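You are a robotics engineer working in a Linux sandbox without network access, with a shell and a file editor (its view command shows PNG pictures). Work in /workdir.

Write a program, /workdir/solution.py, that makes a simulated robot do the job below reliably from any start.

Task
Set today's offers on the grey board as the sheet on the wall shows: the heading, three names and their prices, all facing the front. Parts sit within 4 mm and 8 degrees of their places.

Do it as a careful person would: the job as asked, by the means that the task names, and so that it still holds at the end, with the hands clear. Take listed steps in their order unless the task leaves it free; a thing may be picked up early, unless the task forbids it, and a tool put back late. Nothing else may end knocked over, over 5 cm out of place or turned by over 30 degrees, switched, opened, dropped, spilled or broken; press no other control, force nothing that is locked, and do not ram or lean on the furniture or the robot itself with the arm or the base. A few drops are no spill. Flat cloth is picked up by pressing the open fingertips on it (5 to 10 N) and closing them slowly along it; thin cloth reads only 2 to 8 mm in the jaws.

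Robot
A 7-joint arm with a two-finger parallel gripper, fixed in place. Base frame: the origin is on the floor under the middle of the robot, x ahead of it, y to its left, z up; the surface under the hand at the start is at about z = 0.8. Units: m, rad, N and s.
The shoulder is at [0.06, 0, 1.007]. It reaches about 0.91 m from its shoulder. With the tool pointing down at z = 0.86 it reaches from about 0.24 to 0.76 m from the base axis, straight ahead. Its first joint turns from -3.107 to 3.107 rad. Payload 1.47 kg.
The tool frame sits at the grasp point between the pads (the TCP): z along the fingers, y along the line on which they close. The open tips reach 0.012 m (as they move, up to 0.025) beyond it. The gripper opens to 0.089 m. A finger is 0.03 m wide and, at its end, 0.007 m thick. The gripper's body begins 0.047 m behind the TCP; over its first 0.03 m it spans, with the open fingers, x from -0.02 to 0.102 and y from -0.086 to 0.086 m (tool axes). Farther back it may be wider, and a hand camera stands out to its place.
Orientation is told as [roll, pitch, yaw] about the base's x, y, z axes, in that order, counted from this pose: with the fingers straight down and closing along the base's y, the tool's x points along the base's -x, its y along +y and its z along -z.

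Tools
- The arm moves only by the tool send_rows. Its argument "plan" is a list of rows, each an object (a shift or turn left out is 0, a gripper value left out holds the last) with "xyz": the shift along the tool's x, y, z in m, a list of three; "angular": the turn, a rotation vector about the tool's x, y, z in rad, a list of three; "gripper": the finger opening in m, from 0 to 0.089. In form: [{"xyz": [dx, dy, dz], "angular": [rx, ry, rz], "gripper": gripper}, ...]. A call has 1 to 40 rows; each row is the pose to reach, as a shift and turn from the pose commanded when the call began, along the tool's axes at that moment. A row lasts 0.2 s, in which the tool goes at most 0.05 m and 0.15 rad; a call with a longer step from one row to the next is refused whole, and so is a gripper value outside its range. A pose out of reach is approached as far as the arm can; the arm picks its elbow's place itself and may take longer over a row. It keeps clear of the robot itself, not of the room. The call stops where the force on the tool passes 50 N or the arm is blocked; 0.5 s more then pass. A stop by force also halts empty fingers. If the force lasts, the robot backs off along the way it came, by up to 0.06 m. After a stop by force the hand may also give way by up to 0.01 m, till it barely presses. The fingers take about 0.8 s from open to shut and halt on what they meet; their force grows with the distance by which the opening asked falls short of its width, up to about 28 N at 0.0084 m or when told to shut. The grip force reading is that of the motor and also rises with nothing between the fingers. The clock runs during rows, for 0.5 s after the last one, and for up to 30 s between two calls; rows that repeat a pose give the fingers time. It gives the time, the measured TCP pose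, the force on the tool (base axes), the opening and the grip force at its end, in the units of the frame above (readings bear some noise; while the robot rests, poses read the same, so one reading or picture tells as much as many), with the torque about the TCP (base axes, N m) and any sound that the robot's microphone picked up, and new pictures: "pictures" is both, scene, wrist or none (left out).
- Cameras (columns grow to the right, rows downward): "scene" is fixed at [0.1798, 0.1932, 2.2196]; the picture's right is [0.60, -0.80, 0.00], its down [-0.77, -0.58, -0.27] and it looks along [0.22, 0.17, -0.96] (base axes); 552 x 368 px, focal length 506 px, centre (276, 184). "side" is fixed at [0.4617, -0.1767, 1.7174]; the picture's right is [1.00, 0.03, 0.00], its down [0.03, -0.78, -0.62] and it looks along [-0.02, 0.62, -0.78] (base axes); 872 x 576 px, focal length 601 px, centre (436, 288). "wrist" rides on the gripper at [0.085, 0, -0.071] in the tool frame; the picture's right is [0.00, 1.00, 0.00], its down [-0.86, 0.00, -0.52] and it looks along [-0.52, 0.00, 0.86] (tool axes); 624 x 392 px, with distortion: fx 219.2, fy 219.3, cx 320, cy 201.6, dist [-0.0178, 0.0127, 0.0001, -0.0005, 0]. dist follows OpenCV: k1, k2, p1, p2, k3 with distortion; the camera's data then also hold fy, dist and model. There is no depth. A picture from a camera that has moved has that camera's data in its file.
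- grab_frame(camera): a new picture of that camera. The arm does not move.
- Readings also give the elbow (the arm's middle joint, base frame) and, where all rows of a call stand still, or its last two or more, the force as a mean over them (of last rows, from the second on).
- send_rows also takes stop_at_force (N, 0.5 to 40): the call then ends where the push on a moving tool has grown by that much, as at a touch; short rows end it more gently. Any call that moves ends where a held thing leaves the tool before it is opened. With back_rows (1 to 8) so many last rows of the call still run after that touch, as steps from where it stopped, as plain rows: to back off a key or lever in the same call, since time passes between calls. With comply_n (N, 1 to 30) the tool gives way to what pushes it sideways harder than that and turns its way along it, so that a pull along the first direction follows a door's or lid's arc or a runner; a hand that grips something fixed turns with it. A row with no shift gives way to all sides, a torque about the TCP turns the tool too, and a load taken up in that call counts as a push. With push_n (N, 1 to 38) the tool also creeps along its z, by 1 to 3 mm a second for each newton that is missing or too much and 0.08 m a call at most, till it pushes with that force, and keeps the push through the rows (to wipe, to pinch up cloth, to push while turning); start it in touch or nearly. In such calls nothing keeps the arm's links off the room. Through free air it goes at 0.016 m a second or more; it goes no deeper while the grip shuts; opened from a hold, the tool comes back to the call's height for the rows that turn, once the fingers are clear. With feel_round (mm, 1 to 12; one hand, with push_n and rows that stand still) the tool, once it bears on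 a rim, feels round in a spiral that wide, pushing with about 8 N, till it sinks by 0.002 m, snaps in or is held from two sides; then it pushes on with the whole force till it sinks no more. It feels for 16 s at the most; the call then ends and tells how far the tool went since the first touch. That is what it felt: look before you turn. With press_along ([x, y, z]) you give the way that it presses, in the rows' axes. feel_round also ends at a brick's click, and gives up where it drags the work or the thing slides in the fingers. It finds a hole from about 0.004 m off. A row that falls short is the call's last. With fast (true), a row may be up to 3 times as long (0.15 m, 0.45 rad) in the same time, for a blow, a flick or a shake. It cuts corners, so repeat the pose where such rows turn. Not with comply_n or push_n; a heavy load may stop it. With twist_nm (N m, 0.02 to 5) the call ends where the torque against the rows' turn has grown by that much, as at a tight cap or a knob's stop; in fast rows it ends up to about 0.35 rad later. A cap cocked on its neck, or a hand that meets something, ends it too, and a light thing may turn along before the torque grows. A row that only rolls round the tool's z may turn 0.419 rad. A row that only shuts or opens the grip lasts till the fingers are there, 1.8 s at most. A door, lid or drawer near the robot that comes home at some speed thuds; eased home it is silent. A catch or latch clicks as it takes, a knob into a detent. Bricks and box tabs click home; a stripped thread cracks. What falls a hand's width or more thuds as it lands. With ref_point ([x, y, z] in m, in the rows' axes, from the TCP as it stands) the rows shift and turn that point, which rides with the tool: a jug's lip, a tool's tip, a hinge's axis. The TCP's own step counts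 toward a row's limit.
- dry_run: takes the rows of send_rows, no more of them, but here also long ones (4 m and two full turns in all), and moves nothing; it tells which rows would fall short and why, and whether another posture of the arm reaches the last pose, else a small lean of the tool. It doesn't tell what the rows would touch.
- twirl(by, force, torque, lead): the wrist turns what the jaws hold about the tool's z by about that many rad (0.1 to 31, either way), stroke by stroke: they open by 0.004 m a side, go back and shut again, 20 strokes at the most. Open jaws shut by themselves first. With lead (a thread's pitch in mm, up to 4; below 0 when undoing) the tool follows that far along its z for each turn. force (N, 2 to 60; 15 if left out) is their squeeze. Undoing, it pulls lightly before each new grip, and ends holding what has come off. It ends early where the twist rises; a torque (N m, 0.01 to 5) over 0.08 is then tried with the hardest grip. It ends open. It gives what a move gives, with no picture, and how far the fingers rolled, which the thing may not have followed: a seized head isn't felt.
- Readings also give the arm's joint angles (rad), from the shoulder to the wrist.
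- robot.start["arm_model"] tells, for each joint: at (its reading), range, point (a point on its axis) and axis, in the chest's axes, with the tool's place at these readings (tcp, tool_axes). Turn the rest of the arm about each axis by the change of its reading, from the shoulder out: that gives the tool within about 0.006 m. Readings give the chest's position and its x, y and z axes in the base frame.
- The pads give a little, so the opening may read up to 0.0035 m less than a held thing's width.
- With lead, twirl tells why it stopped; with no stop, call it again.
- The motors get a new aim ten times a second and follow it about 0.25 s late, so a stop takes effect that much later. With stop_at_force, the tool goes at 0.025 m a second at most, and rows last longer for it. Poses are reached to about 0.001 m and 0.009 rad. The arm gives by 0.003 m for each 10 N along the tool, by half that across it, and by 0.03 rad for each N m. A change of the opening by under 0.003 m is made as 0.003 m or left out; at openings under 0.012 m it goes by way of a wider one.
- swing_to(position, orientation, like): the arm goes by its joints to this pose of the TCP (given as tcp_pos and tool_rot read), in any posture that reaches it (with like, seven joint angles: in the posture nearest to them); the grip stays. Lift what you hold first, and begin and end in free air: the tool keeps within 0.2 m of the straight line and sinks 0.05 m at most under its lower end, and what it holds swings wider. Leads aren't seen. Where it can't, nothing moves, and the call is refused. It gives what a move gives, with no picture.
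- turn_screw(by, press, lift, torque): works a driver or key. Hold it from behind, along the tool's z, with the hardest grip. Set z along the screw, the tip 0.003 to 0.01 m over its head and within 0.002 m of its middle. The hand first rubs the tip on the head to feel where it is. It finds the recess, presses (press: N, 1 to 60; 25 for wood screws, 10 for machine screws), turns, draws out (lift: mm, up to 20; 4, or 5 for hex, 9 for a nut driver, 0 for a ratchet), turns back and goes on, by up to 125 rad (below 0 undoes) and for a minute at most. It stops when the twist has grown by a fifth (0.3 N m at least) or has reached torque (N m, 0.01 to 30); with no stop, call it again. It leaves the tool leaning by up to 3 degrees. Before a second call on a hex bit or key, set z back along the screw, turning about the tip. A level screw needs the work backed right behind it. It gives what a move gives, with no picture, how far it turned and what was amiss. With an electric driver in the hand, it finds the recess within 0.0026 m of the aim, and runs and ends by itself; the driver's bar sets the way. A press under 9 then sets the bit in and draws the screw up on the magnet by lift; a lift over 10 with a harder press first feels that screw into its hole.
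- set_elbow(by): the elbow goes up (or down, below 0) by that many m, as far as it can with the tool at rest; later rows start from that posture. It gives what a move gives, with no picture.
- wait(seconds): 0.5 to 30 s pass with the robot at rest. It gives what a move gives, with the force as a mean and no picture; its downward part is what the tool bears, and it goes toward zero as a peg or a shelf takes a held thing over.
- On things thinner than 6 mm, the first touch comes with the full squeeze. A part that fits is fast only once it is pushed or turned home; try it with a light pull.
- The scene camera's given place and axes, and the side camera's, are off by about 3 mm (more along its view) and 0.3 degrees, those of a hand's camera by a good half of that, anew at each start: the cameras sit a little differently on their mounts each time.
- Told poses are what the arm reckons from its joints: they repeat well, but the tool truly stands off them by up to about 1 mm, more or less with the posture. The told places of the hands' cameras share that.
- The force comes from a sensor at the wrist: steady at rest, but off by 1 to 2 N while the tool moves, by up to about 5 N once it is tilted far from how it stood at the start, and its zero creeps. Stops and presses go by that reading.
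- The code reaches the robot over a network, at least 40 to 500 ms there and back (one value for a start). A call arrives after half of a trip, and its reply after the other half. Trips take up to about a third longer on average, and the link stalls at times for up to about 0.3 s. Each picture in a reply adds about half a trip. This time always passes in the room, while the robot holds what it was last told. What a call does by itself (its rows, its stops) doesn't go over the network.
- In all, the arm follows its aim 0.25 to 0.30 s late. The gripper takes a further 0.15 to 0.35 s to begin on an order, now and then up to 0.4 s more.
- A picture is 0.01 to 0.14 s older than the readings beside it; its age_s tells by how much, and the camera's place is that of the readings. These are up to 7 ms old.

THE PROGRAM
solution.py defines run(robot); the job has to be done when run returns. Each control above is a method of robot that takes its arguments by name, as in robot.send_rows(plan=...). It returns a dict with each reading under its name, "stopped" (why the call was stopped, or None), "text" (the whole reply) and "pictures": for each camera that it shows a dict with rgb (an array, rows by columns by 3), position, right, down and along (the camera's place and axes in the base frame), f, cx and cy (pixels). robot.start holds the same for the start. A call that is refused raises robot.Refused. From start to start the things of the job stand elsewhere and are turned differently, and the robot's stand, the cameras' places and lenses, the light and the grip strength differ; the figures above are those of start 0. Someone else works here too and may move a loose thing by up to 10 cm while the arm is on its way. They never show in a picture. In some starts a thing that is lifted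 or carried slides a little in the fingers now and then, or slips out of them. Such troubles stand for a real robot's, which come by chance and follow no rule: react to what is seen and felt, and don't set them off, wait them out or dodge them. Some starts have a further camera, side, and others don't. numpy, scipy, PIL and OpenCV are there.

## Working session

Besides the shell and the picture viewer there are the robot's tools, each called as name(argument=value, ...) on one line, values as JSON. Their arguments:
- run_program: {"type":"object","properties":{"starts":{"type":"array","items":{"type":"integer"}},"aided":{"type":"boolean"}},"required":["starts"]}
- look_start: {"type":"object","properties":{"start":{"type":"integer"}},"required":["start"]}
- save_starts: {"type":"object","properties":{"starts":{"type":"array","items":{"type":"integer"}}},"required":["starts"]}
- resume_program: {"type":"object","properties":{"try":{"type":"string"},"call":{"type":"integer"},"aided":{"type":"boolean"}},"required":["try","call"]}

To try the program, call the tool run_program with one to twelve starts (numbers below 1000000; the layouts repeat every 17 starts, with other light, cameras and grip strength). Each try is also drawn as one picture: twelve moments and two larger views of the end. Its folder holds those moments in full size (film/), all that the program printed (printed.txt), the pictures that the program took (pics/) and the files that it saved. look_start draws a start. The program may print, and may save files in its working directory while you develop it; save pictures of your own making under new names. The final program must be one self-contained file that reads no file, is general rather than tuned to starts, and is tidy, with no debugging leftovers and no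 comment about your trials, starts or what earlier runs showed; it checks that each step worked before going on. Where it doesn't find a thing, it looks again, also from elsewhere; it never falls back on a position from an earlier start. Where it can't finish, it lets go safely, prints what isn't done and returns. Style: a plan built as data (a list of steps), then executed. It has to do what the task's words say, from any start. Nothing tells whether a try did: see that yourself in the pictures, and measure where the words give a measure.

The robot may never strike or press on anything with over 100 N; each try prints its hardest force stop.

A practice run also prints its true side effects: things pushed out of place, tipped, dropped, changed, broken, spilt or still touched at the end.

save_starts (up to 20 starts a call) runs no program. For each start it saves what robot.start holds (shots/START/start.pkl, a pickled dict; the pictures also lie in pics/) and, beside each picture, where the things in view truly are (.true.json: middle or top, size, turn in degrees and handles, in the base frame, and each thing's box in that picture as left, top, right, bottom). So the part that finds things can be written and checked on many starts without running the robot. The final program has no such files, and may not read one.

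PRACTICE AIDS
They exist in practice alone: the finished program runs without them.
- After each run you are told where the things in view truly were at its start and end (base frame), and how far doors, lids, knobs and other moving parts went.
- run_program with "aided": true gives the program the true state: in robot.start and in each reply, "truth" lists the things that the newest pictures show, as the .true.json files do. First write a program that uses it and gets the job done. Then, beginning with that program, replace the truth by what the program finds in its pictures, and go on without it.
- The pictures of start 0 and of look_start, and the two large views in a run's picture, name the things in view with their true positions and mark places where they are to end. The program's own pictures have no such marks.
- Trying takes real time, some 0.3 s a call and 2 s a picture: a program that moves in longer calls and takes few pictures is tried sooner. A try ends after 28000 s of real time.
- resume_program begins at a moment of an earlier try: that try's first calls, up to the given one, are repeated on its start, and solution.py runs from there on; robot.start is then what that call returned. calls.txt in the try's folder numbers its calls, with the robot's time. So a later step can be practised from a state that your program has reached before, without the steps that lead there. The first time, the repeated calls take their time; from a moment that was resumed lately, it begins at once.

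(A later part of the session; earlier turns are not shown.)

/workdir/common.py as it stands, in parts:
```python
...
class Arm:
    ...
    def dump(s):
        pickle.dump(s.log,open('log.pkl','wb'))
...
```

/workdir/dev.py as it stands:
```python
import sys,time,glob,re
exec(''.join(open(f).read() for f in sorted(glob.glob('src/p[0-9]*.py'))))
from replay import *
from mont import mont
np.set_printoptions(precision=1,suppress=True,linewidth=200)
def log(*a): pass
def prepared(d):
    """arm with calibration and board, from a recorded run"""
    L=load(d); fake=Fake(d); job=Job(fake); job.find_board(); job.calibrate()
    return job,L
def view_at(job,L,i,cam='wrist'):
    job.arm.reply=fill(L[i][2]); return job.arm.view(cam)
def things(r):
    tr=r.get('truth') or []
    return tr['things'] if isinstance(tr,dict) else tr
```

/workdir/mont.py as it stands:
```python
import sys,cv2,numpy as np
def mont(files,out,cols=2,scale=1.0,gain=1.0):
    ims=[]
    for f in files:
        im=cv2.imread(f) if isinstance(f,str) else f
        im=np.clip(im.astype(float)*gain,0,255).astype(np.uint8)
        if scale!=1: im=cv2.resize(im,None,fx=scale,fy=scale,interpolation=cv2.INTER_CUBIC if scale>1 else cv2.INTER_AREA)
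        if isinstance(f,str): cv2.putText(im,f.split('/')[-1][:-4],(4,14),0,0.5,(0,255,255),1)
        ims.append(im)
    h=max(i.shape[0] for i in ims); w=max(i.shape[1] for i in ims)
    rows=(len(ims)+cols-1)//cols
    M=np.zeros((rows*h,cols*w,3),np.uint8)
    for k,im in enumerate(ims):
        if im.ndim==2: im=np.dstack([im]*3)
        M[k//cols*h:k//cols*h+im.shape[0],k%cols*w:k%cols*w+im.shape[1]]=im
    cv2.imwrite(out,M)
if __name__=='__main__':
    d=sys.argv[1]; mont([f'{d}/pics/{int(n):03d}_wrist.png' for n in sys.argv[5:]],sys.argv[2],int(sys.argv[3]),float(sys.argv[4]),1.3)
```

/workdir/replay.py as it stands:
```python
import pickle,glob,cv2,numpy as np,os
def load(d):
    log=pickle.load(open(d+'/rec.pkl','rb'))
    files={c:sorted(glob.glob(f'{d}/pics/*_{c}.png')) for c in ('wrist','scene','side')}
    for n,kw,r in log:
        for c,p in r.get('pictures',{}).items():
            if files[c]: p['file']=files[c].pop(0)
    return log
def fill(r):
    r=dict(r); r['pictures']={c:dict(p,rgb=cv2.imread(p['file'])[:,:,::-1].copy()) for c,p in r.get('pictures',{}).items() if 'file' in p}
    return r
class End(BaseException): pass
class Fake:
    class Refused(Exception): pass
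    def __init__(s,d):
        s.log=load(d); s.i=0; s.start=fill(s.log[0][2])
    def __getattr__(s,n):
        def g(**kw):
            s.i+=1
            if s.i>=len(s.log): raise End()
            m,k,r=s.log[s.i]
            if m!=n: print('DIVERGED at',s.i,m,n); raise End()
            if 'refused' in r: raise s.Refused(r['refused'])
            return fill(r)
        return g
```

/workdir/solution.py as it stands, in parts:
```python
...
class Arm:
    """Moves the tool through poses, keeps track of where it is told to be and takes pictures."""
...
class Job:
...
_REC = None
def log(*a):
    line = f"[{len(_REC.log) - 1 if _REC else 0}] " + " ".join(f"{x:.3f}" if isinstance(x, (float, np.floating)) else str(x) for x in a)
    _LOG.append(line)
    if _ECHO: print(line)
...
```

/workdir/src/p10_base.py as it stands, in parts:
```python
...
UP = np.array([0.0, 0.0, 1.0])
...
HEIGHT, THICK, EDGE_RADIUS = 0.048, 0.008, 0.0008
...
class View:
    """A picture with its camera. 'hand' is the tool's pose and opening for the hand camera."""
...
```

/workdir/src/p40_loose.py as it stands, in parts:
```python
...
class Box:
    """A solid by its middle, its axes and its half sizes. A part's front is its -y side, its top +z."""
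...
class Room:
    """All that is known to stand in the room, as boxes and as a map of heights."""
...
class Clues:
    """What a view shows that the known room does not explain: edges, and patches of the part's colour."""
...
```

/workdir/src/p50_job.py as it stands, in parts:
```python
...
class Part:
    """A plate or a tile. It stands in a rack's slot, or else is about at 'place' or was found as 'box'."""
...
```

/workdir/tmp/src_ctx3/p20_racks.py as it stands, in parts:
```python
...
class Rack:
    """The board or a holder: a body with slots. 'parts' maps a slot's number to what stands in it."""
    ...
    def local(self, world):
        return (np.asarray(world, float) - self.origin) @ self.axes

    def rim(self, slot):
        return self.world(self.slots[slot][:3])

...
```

run_program(starts=[0,2,4], aided=true)

```text
start 0: the program ran to its end; ended at 884 s after 287 calls; force stops 0; side effects: none; picture: runs/012_start0/film.png
truly, at the start (base frame, m): heading plate middle [0.335, 0.647, 0.83], turned -44.0 degrees; noodle name plate middle [0.263, 0.572, 0.83], turned -44.0 degrees; number seven tile middle [0.577, 0.256, 0.83], turned -44.0 degrees; number eight tile middle [0.532, 0.208, 0.83], turned -44.0 degrees; number zero tile middle [0.578, 0.164, 0.83], turned -44.0 degrees; salt name plate middle [0.19, 0.498, 0.83], turned -44.0 degrees; number eight tile middle [0.669, 0.259, 0.83], turned -44.0 degrees; number two tile middle [0.715, 0.215, 0.83], turned -44.0 degrees; number five tile middle [0.624, 0.12, 0.83], turned -44.0 degrees; vinegar name plate middle [0.299, 0.61, 0.83], turned -44.0 degrees; number seven tile middle [0.715, 0.307, 0.83], turned -44.0 degrees; number four tile middle [0.669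, 0.351, 0.83], turned -44.0 degrees; number zero tile middle [0.623, 0.304, 0.83], turned -44.0 degrees; polenta name plate middle [0.226, 0.535, 0.83], turned -44.0 degrees; name plate holder middle [0.263, 0.572, 0.809], turned -44.0 degrees; offers board middle [0.468, 0.398, 0.851], turned -45.0 degrees
truly, at the end (base frame, m): heading plate middle [0.527, 0.456, 0.914], turned -45.0 degrees; noodle name plate middle [0.448, 0.457, 0.888], turned -45.0 degrees; number seven tile middle [0.426, 0.324, 0.836], turned -45.0 degrees; number eight tile middle [0.464, 0.363, 0.862], turned -45.0 degrees; number zero tile middle [0.475, 0.275, 0.836], turned -45.0 degrees; salt name plate middle [0.409, 0.418, 0.862], turned -45.0 degrees; number eight tile middle [0.528, 0.377, 0.888], turned -45.0 degrees; number two tile middle [0.49, 0.338, 0.862], turned -45.0 degrees; number five tile middle [0.514, 0.313, 0.862], turned -45.0 degrees; vinegar name plate middle [0.371, 0.379, 0.836], turned -45.0 degrees; number seven tile middle [0.504, 0.402, 0.888], turned -45.0 degrees; number four tile middle [0.451, 0.299, 0.836], turned -45.0 degrees; number zero tile middle [0.553, 0.352, 0.888], turned -45.0 degrees; offers board middle [0.468, 0.398, 0.851], turned -45.0 degrees; number three tile middle [0.623, 0.21, 0.83], turned -44.0 degrees; polenta name plate middle [0.229, 0.537, 0.83], turned -44.0 degrees
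real s 963 cpu 110

start 2: the program ran to its end; ended at 6256 s after 1192 calls; force stops 0; side effects: none; picture: runs/012_start2/film.png
truly, at the start (base frame, m): heading plate middle [0.392, 0.591, 0.83], turned -54.0 degrees; noodle name plate middle [0.308, 0.53, 0.83], turned -54.0 degrees; number seven tile middle [0.574, 0.162, 0.83], turned -47.0 degrees; number eight tile middle [0.526, 0.117, 0.83], turned -47.0 degrees; number zero tile middle [0.569, 0.07, 0.83], turned -47.0 degrees; salt name plate middle [0.224, 0.468, 0.83], turned -54.0 degrees; number eight tile middle [0.665, 0.161, 0.83], turned -47.0 degrees; number two tile middle [0.709, 0.115, 0.83], turned -47.0 degrees; number five tile middle [0.613, 0.024, 0.83], turned -47.0 degrees; vinegar name plate middle [0.35, 0.56, 0.83], turned -54.0 degrees; number seven tile middle [0.713, 0.206, 0.83], turned -47.0 degrees; number four tile middle [0.669, 0.253, 0.83], turned -47.0 degrees; number zero tile middle [0.622, 0.208, 0.83], turned -47.0 degrees; polenta name plate middle [0.266, 0.499, 0.83], turned -54.0 degrees; name plate holder middle [0.308, 0.53, 0.809], turned -54.0 degrees; offers board middle [0.504, 0.362, 0.851], turned -45.0 degrees
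truly, at the end (base frame, m): heading plate middle [0.562, 0.42, 0.914], turned -45.0 degrees; noodle name plate middle [0.484, 0.421, 0.888], turned -45.0 degrees; number seven tile middle [0.539, 0.367, 0.888], turned -45.0 degrees; number eight tile middle [0.563, 0.342, 0.888], turned -45.0 degrees; number zero tile middle [0.588, 0.317, 0.888], turned -45.0 degrees; salt name plate middle [0.445, 0.383, 0.862], turned -45.0 degrees; number eight tile middle [0.414, 0.217, 0.804], turned 39.0 degrees; number two tile middle [0.525, 0.303, 0.862], turned -45.0 degrees; number five tile middle [0.39, 0.248, 0.817], turned 49.0 degrees; vinegar name plate middle [0.406, 0.343, 0.836], turned -45.0 degrees; number seven tile middle [0.461, 0.289, 0.836], turned -45.0 degrees; number four tile middle [0.386, 0.251, 0.808], turned 43.0 degrees; number zero tile middle [0.51, 0.24, 0.836], turned -45.0 degrees; offers board middle [0.504, 0.362, 0.851], turned -45.0 degrees; number three tile middle [0.617, 0.115, 0.83], turned -47.0 degrees; polenta name plate middle [0.266, 0.499, 0.83], turned -54.0 degrees
Not done: set digit 1 of price 2 (the fallen part was not found).
Not done: set digit 3 of price 2 (the fallen part was not found).
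Not done: set digit 2 of price 3 (the fallen part was not found).
Not done: set digit 1 of price 2 anew (the fallen part was not found).
Not done: set digit 3 of price 2 anew (the fallen part was not found).
Not done: set digit 2 of price 3 anew (the fallen part was not found).
Not done: make the board agree with the sheet (not right: digit 1 of price 2, digit 3 of price 2, digit 2 of price 3).
real s 6995 cpu 1427

start 4: the program ran to its end; ended at 4865 s after 1552 calls; force stops 0; side effects: none; picture: runs/012_start4/film.png
truly, at the start (base frame, m): heading plate middle [0.454, 0.54, 0.83], turned -42.0 degrees; noodle name plate middle [0.385, 0.463, 0.83], turned -42.0 degrees; number seven tile middle [0.672, 0.121, 0.83], turned -55.0 degrees; number eight tile middle [0.617, 0.084, 0.83], turned -55.0 degrees; number zero tile middle [0.653, 0.031, 0.83], turned -55.0 degrees; salt name plate middle [0.315, 0.385, 0.83], turned -42.0 degrees; number eight tile middle [0.762, 0.106, 0.83], turned -55.0 degrees; number two tile middle [0.799, 0.053, 0.83], turned -55.0 degrees; number five tile middle [0.69, -0.022, 0.83], turned -55.0 degrees; vinegar name plate middle [0.419, 0.502, 0.83], turned -42.0 degrees; number seven tile middle [0.817, 0.143, 0.83], turned -55.0 degrees; number four tile middle [0.78, 0.196, 0.83], turned -55.0 degrees; number zero tile middle [0.726, 0.159, 0.83], turned -55.0 degrees
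truly, at the end (base frame, m): heading plate middle [0.633, 0.35, 0.914], turned -45.0 degrees; noodle name plate middle [0.554, 0.351, 0.888], turned -45.0 degrees; number seven tile middle [0.609, 0.296, 0.888], turned -45.0 degrees; number eight tile middle [0.634, 0.271, 0.888], turned -45.0 degrees; number zero tile middle [0.659, 0.246, 0.888], turned -45.0 degrees; salt name plate middle [0.516, 0.311, 0.862], turned -45.0 degrees; number eight tile middle [0.571, 0.256, 0.862], turned -45.0 degrees; number two tile middle [0.595, 0.232, 0.862], turned -45.0 degrees; number five tile middle [0.62, 0.207, 0.862], turned -45.0 degrees; vinegar name plate middle [0.477, 0.273, 0.836], turned -45.0 degrees; number seven tile middle [0.459, 0.176, 0.824], turned 135.0 degrees; number four tile middle [0.7, 0.214, 0.804], turned -135.0 degrees; number zero tile middle [0.581, 0.169, 0.836], turned -45.0 degrees; offers board middle [0.574, 0.292, 0.851], turned -45.0 degrees; number three tile middle [0.709, 0.07, 0.83], turned -56.0 degrees; polenta name plate middle [0.35, 0.424, 0.83], turned -42.0 degrees
Not done: set digit 1 of price 3 (the board is not where it was).
Not done: set digit 2 of price 3 (the fallen part could not be stood up).
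Not done: set digit 1 of price 3 anew (the fallen part lies where the fingers cannot get at it).
Not done: set digit 2 of price 3 anew (the fallen part could not be stood up).
Not done: make the board agree with the sheet (not right: digit 1 of price 3, digit 2 of price 3).
real s 5422 cpu 889
```

```bash
cd /workdir; grep -vE "hover|depth|\] over" runs/012_start0/log.txt | cut -c1-170; echo; grep -vE "hover|depth|\] over" runs/012_start2/log.txt | cut -c1-150 | sed -n 8,60p
```

```text
[1] board 0.859 0.993
[6] cal 0.992 [0.468 0.398 0.799] -44.785 [-0.671  0.603  3.29   0.631 -1.983  1.941]
[9] holder -1 [0.993 0.314] [0.263 0.573 0.798] -44.070
[11] fronts 0.987 798.641
[13] holder 1 [0.319 0.959] [0.646 0.236 0.798] -43.708
[15] fronts 0.942 798.708
[15] scores [ 4  2  0  3 15 12 11  5 13  7  8 14  6] [0.967 0.974 0.982 0.984 0.98  0.969 0.974 0.971 0.941 0.952 0.99  0.967 0.975]
[20] slid 0.014 0.014 None
[63] slid 0.038 0.038 None
[89] TESTDROP
[89] DROP 0.000 stopped in row 1: the held thing left the tool (test) [0.149 0.011 0.183]
[94] rough 0.650 at [196   1  22] up [0. 1. 0.] err [-0.2  0.2 -1.2] tilt 90
[98] close 0.772 at [195   1  22] up [-0.  1. -0.] err [-0.6  0.1 -1.2] tilt 90
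[98] facing True at [195   1  22] up [ 0. -1. -0.] err [-0.6  0.1 -1.2] tilt 90
[100] grasp w30 m4 r-0 p0 up [-0. -1. -0.] >p0
[102] pick [0. 0. 0.] [0.1, 0.5, 0.3]
[103] closed 30.100 [0.0, 0.5, 0.4]
[106] put [-0.485  0.397  0.445] [0.1, 0.3, 0.5] 30.100
[113] close 0.505 at [  -1 -165    4] up [ 0.  1. -0.] err [-0.2 -0.1 -1. ] tilt 90
[113] facing True at [  -1 -165    4] up [-0. -1. -0.] err [-0.2 -0.1 -1. ] tilt 90
[114] grasp w30 m4 r0 p53 up [0. 0. 1.] >p-37
[117] pick [0. 0. 0.] [0.3, 0.6, 0.3]
[118] closed 30.100 [0.7, 1.1, 1.2]
[122] put [-0.025  0.436  1.961] [0.4, 0.9, 0.0] 30.100
[129] close 0.309 at [  -2 -164   24] up [ 0. -0.  1.] err [-0.4  1.1 -1. ] tilt 0
[129] facing True at [  -2 -164   24] up [-0.  0.  1.] err [-0.4  1.1 -1. ] tilt 0
[130] grasp w8 m4 r0 p0 up None
[132] pick [0. 0. 0.] [0.8, 0.3, 0.3]
[133] closed 8.000 [0.7, 0.2, 0.4]
[139] felt 12.074 [-1.3, 0.9, 0.9]
[167] TESTDROP
[167] DROP 0.000 stopped in row 1: the held thing left the tool (test) [ 0.165 -0.06   0.156]
[172] rough 0.543 at [ 314 -123   22] up [ 0.  1. -0.] err [-0.4  0.6 -1.3] tilt 90
[176] close 0.796 at [ 315 -124   22] up [ 0.  1. -0.] err [ 0.4  0.4 -1.3] tilt 90
[176] facing False at [ 315 -124   22] up [ 0.  1. -0.] err [ 0.4  0.4 -1.3] tilt 90
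[178] grasp w30 m4 r0 p0 up [0. 1. 0.] >p0
[180] pick [0. 0. 0.] [0.0, 0.7, 1.1]
[181] closed 30.100 [0.1, 0.4, 1.2]
[184] put [-0.085  0.097  0.245] [0.4, 0.9, 2.1] 30.100
[191] close 0.488 at [   0 -165    4] up [-0.  1.  0.] err [-0.5  0.  -1. ] tilt 90
[191] facing False at [   0 -165    4] up [-0.  1.  0.] err [-0.5  0.  -1. ] tilt 90
[192] grasp w30 m4 r-0 p53 up [0. 0. 1.] >p-38
[195] pick [0. 0. 0.] [0.2, 0.7, 1.4]
[196] closed 30.100 [0.2, 0.5, 3.2]
[200] put [-0.025  0.236  2.361] [0.7, 0.6, 1.9] 30.100
[207] close 0.198 at [  -1 -165   24] up [ 0. -0.  1.] err [-0.2  0.6 -1. ] tilt 0
[211] rough 0.246 at [  -1 -165   24] up [-0. -0.  1.] err [-0.2 -0.2 -1. ] tilt 0
[215] close 0.265 at [  -2 -165   24] up [-0. -0.  1.] err [-0.3  0.4 -1. ] tilt 0
[219] rough 0.425 at [  -1 -165   24] up [ 0. -0.  1.] err [ 0.5  0.6 -1. ] tilt 0
[223] close 0.252 at [  -2 -164   24] up [-0.  0.  1.] err [-0.3  1.3 -1. ] tilt 0
[227] rough 0.338 at [  -1 -165   24] up [ 0. -0.  1.] err [-0.2  0.4 -1. ] tilt 0
[231] close 0.318 at [  -1 -165   24] up [ 0. -0.  1.] err [-0.   0.5 -1. ] tilt 0
[231] facing True at [  -1 -165   24] up [ 0. -0.  1.] err [-0.   0.5 -1. ] tilt 0
[232] grasp w8 m4 r0 p0 up None
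[235] pick [0. 0. 0.] [0.2, 0.6, 1.6]
[236] closed 8.000 [0.1, 0.4, 1.8]
[274] slid -0.014 -0.000 None
[281] slid -0.038 0.000 None
[285] final [0.94  0.949 0.886 0.936 0.976 0.967 0.98  0.958 0.951 0.973 0.983 0.973 0.975]

[49] TESTDROP
[49] DROP 0.000 stopped in row 1: the held thing left the tool (test) [-0.12  -0.044  0.155]
[54] rough 0.531 at [-185  -10   42] up [ 0. -0.  1.] err [0.4 0.1 0.2] tilt 0
[58] close 0.598 at [-185  -10   42] up [ 0. -0.  1.] err [-0.1  0.2  0.2] tilt 0
[58] facing True at [-185  -10   42] up [-0.  0.  1.] err [-0.1  0.2  0.2] tilt 0
[59] grasp w8 m4 r0 p0 up None
[61] pick [0. 0. 0.] [0.3, -0.1, 0.1]
[62] closed 8.100 [0.3, -0.1, -0.1]
[75] TESTDROP
[75] DROP 0.000 stopped in row 1: the held thing left the tool (test) [ 0.135 -0.052  0.182]
[80] rough 0.552 at [186 -83  42] up [ 0. -0.  1.] err [-0.8  0.2  0.1] tilt 0
[84] close 0.506 at [186 -83  42] up [-0.  0.  1.] err [-0.9  0.8  0.1] tilt 0
[84] facing True at [186 -83  42] up [ 0. -0.  1.] err [-0.9  0.8  0.1] tilt 0
[86] grasp w8 m4 r0 p0 up None
[88] pick [0. 0. 0.] [-0.1, 0.1, -0.2]
[89] closed 8.100 [-0.1, 0.0, 0.0]
[119] TESTDROP
[119] DROP 0.000 stopped in row 1: the held thing left the tool (test) [ 0.023 -0.029  0.123]
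[124] rough 0.377 at [ 59 -20  65] up [1. 0. 0.] err [-1.  -0.3  0.4] tilt 90
[128] close 0.379 at [ 59 -20  65] up [1. 0. 0.] err [-1.5  0.1  0.4] tilt 90
[128] facing True at [ 59 -20  65] up [-1.  0. -0.] err [-1.5  0.1  0.4] tilt 90
[129] grasp w8 m1 r-0 p-38 up [0. 0. 1.] >p53
[131] pick [0. 0. 0.] [-1.6, -1.3, 0.8]
[132] closed 8.100 [-1.7, -1.4, 0.9]
[135] put [ 0.199 -1.383 -0.656] [-1.4, 0.5, -2.8] 8.100
[142] close 0.178 at [ -24 -231    4] up [ 0. -1. -0.] err [-25.  -64.4 -19.6] tilt 0
[146] rough 0.210 at [   0 -166   24] up [-0. -0.  1.] err [-0.4  0.6  0.4] tilt 0
[150] close 0.166 at [  21 -230    4] up [0. 1. 0.] err [ 20.9 -63.1 -19.6] tilt 0
[154] rough 0.253 at [   0 -166   24] up [-0.  0.  1.] err [-1.   0.3  0.4] tilt 0
[158] close 0.124 at [  14 -212   23] up [-0.03  0.26  0.96] err [ 13.9 -45.   -0.5] tilt 0
[160] straightened [0.698, -0.525, -0.01, 2.129, -0.005, 1.532, -1.663]
[164] rough 0.395 at [   0 -166   24] up [0. 0. 1.] err [-0.5  0.3  0.4] tilt 0
[168] close 0.183 at [ -21 -230    8] up [ 0.25  0.97 -0.03] err [-22.  -63.3 -15.9] tilt 0
[172] rough 0.192 at [-196 -205   22] up [-0.68  0.6   0.42] err [-196.9  -38.5   -1.6] tilt 0
[176] close 0.068 at [-264 -221   18] up [ 0.94  0.3  -0.16] err [-264.5  -54.8   -5.5] tilt 0
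[178] straightened [0.688, -0.527, -0.003, 2.129, -0.002, 1.538, -1.998]
[182] rough 0.230 at [ 226 -205   26] up [-0.62 -0.51  0.59] err [-91.  -43.5  -3.6] tilt 0
[186] close 0.109 at [ 242 -217   18] up [ 0.99 -0.04 -0.15] err [-75.5 -55.2 -11.6] tilt 0
[186] TROUBLE 7 the fallen part was not found
[188] straightened [0.689, -0.517, 0.0, 2.121, 0.0, 1.541, -1.667]
[193] rough 0.208 at [   0 -166   24] up [-0. -0.  1.] err [-0.8  0.7  0.4] tilt 0
[197] close 0.183 at [  26 -228    5] up [0.23 0.97 0.01] err [ 25.5 -61.2 -18.5] tilt 0
[201] rough 0.223 at [   0 -166   24] up [-0. -0.  1.] err [-0.8  0.4  0.4] tilt 0
[205] close 0.171 at [  26 -229    4] up [-0.  1. -0.] err [ 25.1 -62.7 -19.6] tilt 0
[209] rough 0.255 at [   0 -166   24] up [-0. -0.  1.] err [-1.   0.7  0.4] tilt 0
[213] close 0.194 at [   0 -167   24] up [-0. -0.  1.] err [-0.9  0.   0.4] tilt 0
[215] straightened [0.696, -0.524, -0.009, 2.128, -0.005, 1.532, -1.717]
[219] rough 0.251 at [   0 -166   24] up [0. 0. 1.] err [-0.5  0.4  0.4] tilt 0
[223] close 0.135 at [ -23 -213   18] up [ 0.96 -0.25  0.14] err [-23.3 -46.4  -5.6] tilt 0
[227] rough 0.291 at [-238 -195   23] up [-0.6   0.61  0.52] err [-238.7  -28.7   -0.6] tilt 0
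[231] close 0.112 at [-207 -228   24] up [-0.09 -0.33  0.94] err [-207.2  -61.     0.1] tilt 0
[235] rough 0.214 at [ 236 -202   25] up [0.51 0.5  0.69] err [-81.3 -40.1  -4.4] tilt 0
[239] close 0.139 at [ 261 -217   18] up [ 0.99 -0.06 -0.08] err [-56.5 -54.6 -11.9] tilt 0
```

```bash
cd /workdir && cat > pic.py <<'E'
import sys,cv2,numpy as np
from replay import load
from mont import mont
d=sys.argv[1]; L=load('runs/'+d); ims=[]
for a in sys.argv[2:]:
    i=int(a)
    p=L[i][2]['pictures'].get('wrist')
    if not p: print('none at',i); continue
    im=cv2.imread(p['file']); cv2.putText(im,a,(4,14),0,0.5,(0,255,255),1); ims.append(im)
mont(ims,'tmp/a.png',2)
E
python3 pic.py 012_start2 139 140 141 142; grep -vE "hover|depth|\] over" runs/012_start4/log.txt | cut -c1-140 | sed -n 8,400p | grep -nE "DROP |TROUBLE|grasp" | cut -c1-120 | head -70
```

```text
3:[25] DROP 0.000 stopped in row 1: the held thing left the tool (test) [0.    0.082 0.174]
7:[35] grasp w8 m4 r-1 p-20 up [0. 0. 1.] >p-23
13:[50] grasp w8 m4 r-0 p0 up None
17:[66] DROP 0.000 stopped in row 1: the held thing left the tool (test) [-0.056  0.028  0.149]
23:[84] grasp w8 m4 r-1 p-7 up None
27:[99] DROP 0.000 stopped in row 1: the held thing left the tool (test) [-0.056 -0.027  0.149]
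31:[109] grasp w48 m4 r2 p41 up [1. 0. 0.] >p-45
34:[114] DROP 0.010 stopped in row 4: the held thing left the tool; the commanded pose is now the measured one [-0.083 -
38:[124] grasp w48 m4 r2 p48 up [1. 0. 0.] >p-38
44:[159] grasp w8 m4 r-0 p0 up [1. 0. 0.] >p0
50:[173] grasp w8 m4 r-0 p-45 up [0. 0. 1.] >p45
56:[189] grasp w8 m4 r0 p-0 up None
60:[224] DROP 0.000 stopped in row 1: the held thing left the tool (test) [0.057 0.027 0.182]
64:[235] grasp w30 m4 r-0 p-0 up [-0. -1. -0.] >p0
70:[252] grasp w30 m4 r0 p-38 up [0. 0. 1.] >p52
76:[268] grasp w8 m4 r0 p0 up None
79:[273] DROP 0.000 stopped in row 7: the held thing left the tool; the commanded pose is now the measured one [ 0.038 -
83:[284] grasp w30 m4 r-0 p0 up [-0. -1. -0.] >p0
89:[301] grasp w30 m4 r-0 p-38 up [0. 0. 1.] >p52
95:[317] grasp w8 m4 r-0 p0 up None
101:[368] DROP 0.000 stopped in row 1: the held thing left the tool (test) [ 0.093 -0.028  0.124]
105:[384] grasp w8 m4 r2 p-21 up [0. 0. 1.] >p38
111:[398] grasp w8 m4 r-0 p0 up None
115:[413] DROP 0.000 stopped in row 1: the held thing left the tool (test) [ 0.276 -0.031  0.12 ]
119:[423] grasp w8 m4 r1 p34 up [0. 0. 1.] >p-30
125:[437] grasp w8 m4 r0 p-0 up None
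128:[443] TROUBLE 10 the board is not where it was
133:[459] grasp w8 m4 r0 p-0 up None
136:[465] TROUBLE 10 the board is not where it was
140:[479] grasp w8 m4 r0 p0 up None
143:[485] TROUBLE 10 the board is not where it was
145:[496] DROP 0.000 stopped in row 1: the held thing left the tool (test) [ 0.057 -0.084  0.122]
149:[509] grasp w8 m4 r0 p0 up [0. 0. 1.] >p-0
155:[524] grasp w8 m4 r0 p-45 up [1. 0. 0.] >p45
161:[539] grasp w8 m4 r0 p45 up [0. 0. 1.] >p-45
167:[553] grasp w8 m4 r-0 p0 up [0. 0. 1.] >p0
173:[570] grasp w8 m4 r-0 p-0 up [0. 0. 1.] >p0
179:[584] grasp w8 m4 r0 p0 up [0. 0. 1.] >p0
185:[601] grasp w8 m4 r-0 p0 up [0. 0. 1.] >p-0
191:[615] grasp w8 m4 r-0 p0 up [0. 0. 1.] >p0
197:[632] grasp w8 m4 r0 p-0 up [0. 0. 1.] >p0
203:[646] grasp w8 m4 r-0 p0 up [0. 0. 1.] >p0
207:[654] TROUBLE 11 the fallen part could not be stood up
210:[663] grasp w8 m4 r-0 p0 up [0. 0. 1.] >p0
216:[677] grasp w8 m4 r0 p-0 up [0. 0. 1.] >p0
222:[694] grasp w8 m4 r-0 p0 up [0. 0. 1.] >p0
228:[708] grasp w8 m4 r0 p-0 up [0. 0. 1.] >p-0
234:[725] grasp w8 m4 r-0 p0 up [0. 0. 1.] >p-0
240:[739] grasp w8 m4 r0 p-0 up [0. 0. 1.] >p0
248:[764] grasp w8 m4 r-0 p0 up [0. 0. 1.] >p-0
254:[778] grasp w8 m4 r0 p0 up [0. 0. 1.] >p-0
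260:[795] grasp w8 m4 r0 p-0 up [0. 0. 1.] >p0
266:[809] grasp w8 m4 r-0 p-0 up [0. 0. 1.] >p-0
270:[817] TROUBLE 11 the fallen part could not be stood up
273:[826] grasp w8 m4 r0 p-0 up [0. 0. 1.] >p-0
279:[840] grasp w8 m4 r0 p0 up [0. 0. 1.] >p0
285:[857] grasp w8 m4 r-0 p-0 up [0. 0. 1.] >p-0
291:[871] grasp w8 m4 r-0 p0 up [0. 0. 1.] >p0
297:[888] grasp w8 m4 r-0 p0 up [0. 0. 1.] >p0
303:[902] grasp w8 m4 r0 p-0 up [0. 0. 1.] >p-0
309:[919] grasp w8 m4 r0 p0 up [0. 0. 1.] >p-0
315:[933] grasp w8 m4 r0 p0 up [0. 0. 1.] >p-0
321:[950] grasp w8 m4 r-0 p-0 up [0. 0. 1.] >p0
327:[964] grasp w8 m4 r-0 p0 up [0. 0. 1.] >p0
331:[972] TROUBLE 11 the fallen part could not be stood up
349:[1043] TROUBLE 10 the fallen part lies where the fingers cannot get at it
352:[1048] TROUBLE 10 the fallen part lies where the fingers cannot get at it
359:[1070] grasp w30 m4 r-10 p34 up [0. 0. 1.] >p-37
365:[1082] TROUBLE 10 the fallen part lies where the fingers cannot get at it
368:[1091] grasp w8 m4 r-0 p0 up [0. 0. 1.] >p-0
```

View /workdir/tmp/a.png

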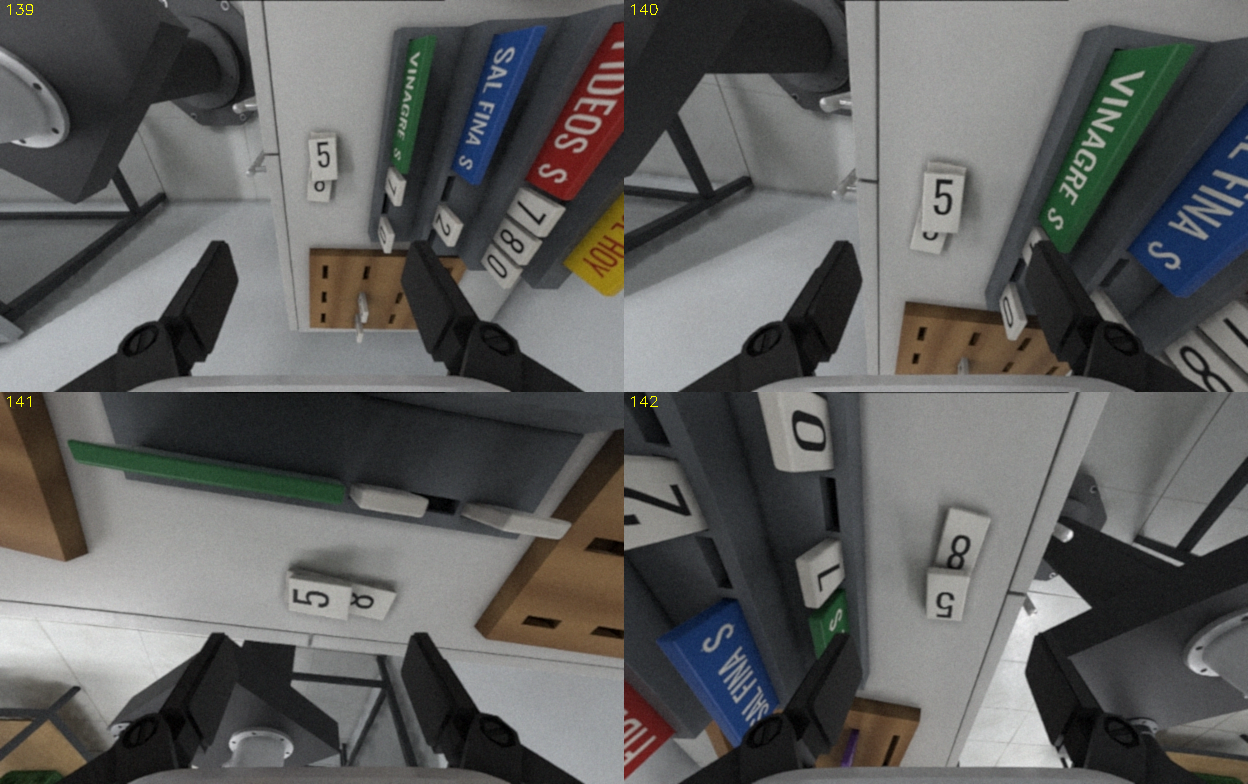

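```bash
cd /workdir && for s in 0 2 4; do ls runs/012_start$s/pics | wc -l; ls runs/012_start$s/pics | sed -n '1,2p;$p'; done; python3 - <<'E'
import pickle
for s in (0,2,4):
    L=pickle.load(open(f'/workdir/runs/012_start{s}/rec.pkl','rb'))
    print(s,sum('wrist' in r.get('pictures',{}) for n,k,r in L))
E
ls runs/012_start2/pics | grep wrist | grep png | awk 'NR%25==1' | tr '\n' ' '; cat runs/012_start2/pics/$(ls runs/012_start2/pics | grep json | head -1) | head -c 600; grep -vE "hover|depth" runs/012_start4/log.txt | cut -c1-150 | grep -E "^\[(4[3-9].|5[0-7].)\]"
```

```text
216
000_scene.json
000_scene.png
337_wrist.png
1718
000_scene.json
000_scene.png
999_wrist.png
1018
000_scene.json
000_scene.png
986_wrist.png
0 103
2 854
4 504
000_wrist.png 075_wrist.png 1022_wrist.png 104_wrist.png 1075_wrist.png 1100_wrist.png 1127_wrist.png 1156_wrist.png 1184_wrist.png 1214_wrist.png 1242_wrist.png 1270_wrist.png 186_wrist.png 218_wrist.png 252_wrist.png 282_wrist.png 313_wrist.png 342_wrist.png 413_wrist.png 445_wrist.png 476_wrist.png 503_wrist.png 534_wrist.png 581_wrist.png 671_wrist.png 724_wrist.png 752_wrist.png 789_wrist.png 819_wrist.png 848_wrist.png 876_wrist.png 905_wrist.png 935_wrist.png 966_wrist.png 996_wrist.png {"position": [0.3193, 0.1074, 1.8768], "right": [0.8422, -0.5391, 0.0], "down": [-0.5196, -0.8117, -0.2668], "along": [0.1438, 0.2247, -0.9638], "f": 328.0, "cx": 276.0, "cy": 184.0, "age_s": 0.065}[436] close 0.351 at [  -1 -164   24] up [-0. -0.  1.] err [ 0.   1.1 -1.4] tilt 0
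[436] facing True at [  -1 -164   24] up [0. 0. 1.] err [ 0.   1.1 -1.4] tilt 0
[437] grasp w8 m4 r0 p-0 up None
[439] pick [0. 0. 0.] [0.3, -0.2, -0.4]
[440] closed 8.100 [0.0, -0.3, -0.7]
[443] over 10 0.300 [-0.    -0.309  0.   ] grip [10.2   -0.64   0.744] [-8.871  0.004  0.021]
[443] TROUBLE 10 the board is not where it was
[449] straightened [0.52, -0.525, -0.005, 2.126, 0.002, 1.541, -1.843]
[454] rough 0.430 at [   1 -165   24] up [ 0. -0.  1.] err [ 0.3  0.3 -1.4] tilt 0
[458] close 0.368 at [   0 -164   24] up [-0. -0.  1.] err [-0.3  0.8 -1.4] tilt 0
[458] facing True at [   0 -164   24] up [0. 0. 1.] err [-0.3  0.8 -1.4] tilt 0
[459] grasp w8 m4 r0 p-0 up None
[461] pick [0. 0. 0.] [-0.6, 0.0, -0.3]
[462] closed 8.100 [-0.5, 0.0, -0.2]
[465] over 10 0.300 [-0.    -0.029  0.   ] grip [ 9.967 -0.68   1.044] [-8.547  0.005 -0.107]
[465] TROUBLE 10 the board is not where it was
[474] rough 0.447 at [   1 -164   24] up [ 0. -0.  1.] err [ 0.4  1.  -1.4] tilt 0
[478] close 0.396 at [   0 -164   24] up [ 0. -0.  1.] err [ 0.1  1.  -1.4] tilt 0
[478] facing True at [   0 -164   24] up [-0.  0.  1.] err [ 0.1  1.  -1.4] tilt 0
[479] grasp w8 m4 r0 p0 up None
[481] pick [0. 0. 0.] [0.2, -0.3, -0.4]
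[482] closed 8.100 [0.1, -0.2, -0.2]
[485] over 10 0.300 [-0.    -0.256  0.   ] grip [-1.7   -0.483 -0.506] [ 0.554  0.004 -0.086]
[485] TROUBLE 10 the board is not where it was
[496] TESTDROP
[496] DROP 0.000 stopped in row 1: the held thing left the tool (test) [ 0.057 -0.084  0.122]
[501] rough 0.437 at [   0 -165   24] up [ 0. -0.  1.] err [ 0.6 -0.2 -1.4] tilt 0
[505] close 0.426 at [   0 -164   24] up [-0.  0.  1.] err [ 0.   0.4 -1.4] tilt 0
[505] facing False at [   0 -164   24] up [ 0. -0.  1.] err [ 0.   0.4 -1.4] tilt 0
[509] grasp w8 m4 r0 p0 up [0. 0. 1.] >p-0
[511] pick [0. 0. 0.] [0.5, -0.3, -0.8]
[512] closed 8.100 [0.5, -0.2, -0.6]
[515] put [ 0.493 -0.092 -0.46 ] [0.1, -0.2, -0.1] 8.100
[522] close 0.341 at [   1 -164   24] up [-0. -0.  1.] err [ 0.   0.3 -1.4] tilt 0
[522] facing False at [   1 -164   24] up [-0.  0. -1.] err [ 0.   0.3 -1.4] tilt 0
[524] grasp w8 m4 r0 p-45 up [1. 0. 0.] >p45
[526] pick [0. 0. 0.] [0.5, 0.1, -0.3]
[527] closed 8.100 [0.5, 0.1, -0.2]
[530] put [-0.088  0.277  1.209] [0.2, 0.2, -0.4] 8.100
[537] close 0.466 at [   0 -165   15] up [ 1. -0. -0.] err [-0.5 -0.2 -1.4] tilt 90
[537] facing False at [   0 -165   15] up [ 1. -0. -0.] err [-0.5 -0.2 -1.4] tilt 90
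[539] grasp w8 m4 r0 p45 up [0. 0. 1.] >p-45
[541] pick [0. 0. 0.] [0.4, -0.1, -0.4]
[542] closed 8.100 [0.0, -0.1, -0.5]
[545] put [ 0.812 -0.391  1.409] [0.5, 0.2, -0.4] 8.100
[552] close 0.400 at [ -38 -165   24] up [0. 0. 1.] err [ 0.4 -0.  -1.4] tilt 180
[552] facing False at [ -38 -165   24] up [-0. -0.  1.] err [ 0.4 -0.  -1.4] tilt 180
[553] grasp w8 m4 r-0 p0 up [0. 0. 1.] >p0
[555] pick [0. 0. 0.] [0.5, 0.1, -0.4]
[556] closed 8.100 [0.4, 0.1, -0.4]
[559] put [ 0.493 -0.592  0.14 ] [0.1, -0.2, 0.0] 8.100
[566] close 0.333 at [   1 -165   24] up [ 0. -0.  1.]
[566] facing False at [   1 -165   24] up [-0.  0.  1.]
[570] grasp w8 m4 r-0 p-0 up [0. 0. 1.] >p0
[572] pick [0. 0. 0.] [0.3, 0.5, -0.4]
[573] closed 8.100 [0.4, 0.5, -0.4]
[576] put [-0.407 -0.092  0.14 ] [0.2, 0.0, 0.1] 8.100
```

```bash
cd /workdir && sed -i "s|files={c:sorted(glob.glob(f'{d}/pics/\*_{c}.png'))|files={c:sorted(glob.glob(f'{d}/pics/*_{c}.png'),key=lambda f:int(os.path.basename(f).split('_')[0]))|" replay.py && python3 pic.py 012_start2 139 140 141 142
```

```text
(no output)
```

View /workdir/tmp/a.png

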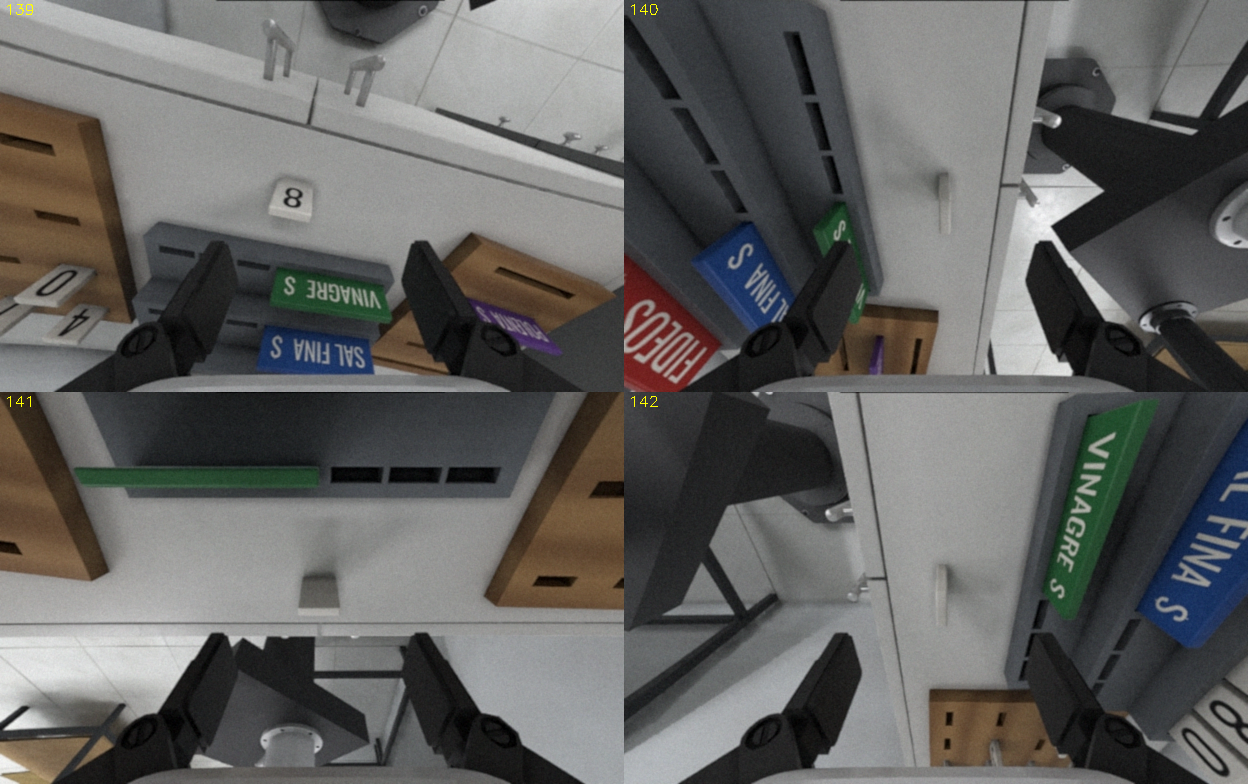

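```bash
cd /workdir && nproc && cat > dev_cases.py <<'E'

# ---- records the inputs of each search for offline work
_CASES = []; _JOB = []
_init0 = Job.__init__
def _init(s, r): _init0(s, r); _JOB[:] = [s]
Job.__init__ = _init
_view0 = Arm.view
def _view(s, camera="wrist"):
    v = _view0(s, camera); v.call = len(_REC.log) - 1; return v
Arm.view = _view
_find0 = find_loose
def find_loose(part, views, room, around, radius, *a, **k):
    job = _JOB[0]; rk = lambda r: dict(slots=r.slots, blocks=r.blocks, origin=r.origin.copy(), yaw=r.yaw, parts=dict.fromkeys(r.parts))
    bx = lambda b: (b.centre, b.axes, b.half) if b else None
    _CASES.append(dict(calls=[v.call for v in views], geo=[dict(pos=v.pos, axes=v.axes, hand=v.hand) for v in views], board=rk(job.board),
        holders=[rk(h) for h in job.holders], wall=job.wall, length=part.length, face=part.face, around=around, radius=radius, prior=bx(part.box),
        slot=job.wanted.index(part), loose=[bx(p.box) for p in job.parts if p.box and p is not part]))
    if not _ECHO: _pickle.dump(_CASES, open('cases.pkl', 'wb'))
    return _find0(part, views, room, around, radius, *a, **k)
E
cat > recase.py <<'E'
import sys,pickle,os
from replay import *
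d,upto=sys.argv[1],int(sys.argv[2])
src=open(d+'/solution.py').read().split('# ---- test-only')[0]+open('dev_cases.py').read()
G={'__name__':'x'}; exec(src,G); G['_ECHO']=True; G['print']=lambda *a:None
full=open(d+'/solution.py').read()
G={'__name__':'x'}; exec(full+open('dev_cases.py').read(),G); G['_ECHO']=True; G['print']=lambda *a:None
f=Fake(d); f.log=f.log[:upto]
try: G['run'](f)
except End: pass
pickle.dump(G['_CASES'],open(d+'/cases.pkl','wb')); print(d,len(G['_CASES']),f.i)
E
export OMP_NUM_THREADS=1 OPENBLAS_NUM_THREADS=1; (python3 recase.py runs/012_start0 300 & python3 recase.py runs/012_start2 240 & python3 recase.py runs/012_start4 490 & wait)
```

```text
2
runs/012_start0 14 287
runs/012_start2 29 240
runs/012_start4 32 490
```

```bash
cd /workdir && cat > cs.py <<'E'
from dev import *
import pickle
from tloc import overlay
def cases(pattern):
    for d in sorted(glob.glob(pattern)):
        try: C=pickle.load(open(d+'/cases.pkl','rb'))
        except Exception: continue
        L=load(d)
        for c in C:
            c['name']=f"{d.split('/')[1].replace('_start','.')}/{c['calls'][-1]}"; c['L']=L; yield c
def build(c):
    views=[]
    for i,g in zip(c['calls'],c['geo']):
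        v=View(fill(c['L'][i][2])['pictures']['wrist']); v.__dict__.update(g); views.append(v)
    board=Rack(**c['board']); holders=[Rack(**h) for h in c['holders']]
    room=Room(board,holders,c['wall'],[Box(*b) for b in c['loose']])
    part=Part(c['length'],c['face'],None,0)
    known=[r.rim(s)+0.012*UP for r in [board]+holders for s in r.parts]+[b[0] for b in c['loose']]
    truth=None
    for i in c['calls']:
        for t in things(c['L'][i][2]):
            if abs(max(t['size'])-max(part.length,HEIGHT))<0.003 and min(np.linalg.norm(k-t['centre']) for k in known)>0.007: truth=t
    return views,room,part,truth
E
cat > tc.py <<'E'
from cs import *
for c in cases(sys.argv[1]):
    if sys.argv[2:] and c['name'].split('/')[1] not in sys.argv[2:]: continue
    views,room,part,truth=build(c)
    if truth is not None and np.linalg.norm((c['around']-truth['centre'])[:2])>c['radius']: truth=None
    box,m=find_loose(part,views,room,c['around'],c['radius'])
    e=np.linalg.norm((box.centre-truth['centre'])[:2])*1000 if truth else -1
    print(c['name'],'R' if c['radius']>0.15 else 'c',f"{m:.2f} e{e:.1f}",'' if 0<=e<3 else np.round(room.board.local(box.centre)*1000).astype(int),end=' | ',flush=True)
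print()
E
python3 - <<'E'
import sys; sys.argv=['x']
from cs import *
for c in cases('runs/012_start2'):
    if c['name'].endswith('/142'):
        views,room,part,truth=build(c); ims=[]
        for v in views:
            k=Clues(v,room,part); im=np.clip(v.rgb[...,::-1]*170,0,255).astype(np.uint8)
            im[~k.open]//=3; im[k.any_gaps.min(0)==0]=(255,128,0); im[k.gaps.min(0)==0]=(0,0,255); ims.append(im)
            sm=cv2.GaussianBlur(np.log(v.rgb+0.08),(0,0),0.9); st=np.hypot(*(cv2.Sobel(sm,cv2.CV_32F,1-k,k,scale=125) for k in (0,1))).max(2); print(np.median(st))
        mont(ims,'tmp/a.png',2)
E
```

```text
13.943239
19.669106
15.566994
19.44224
```

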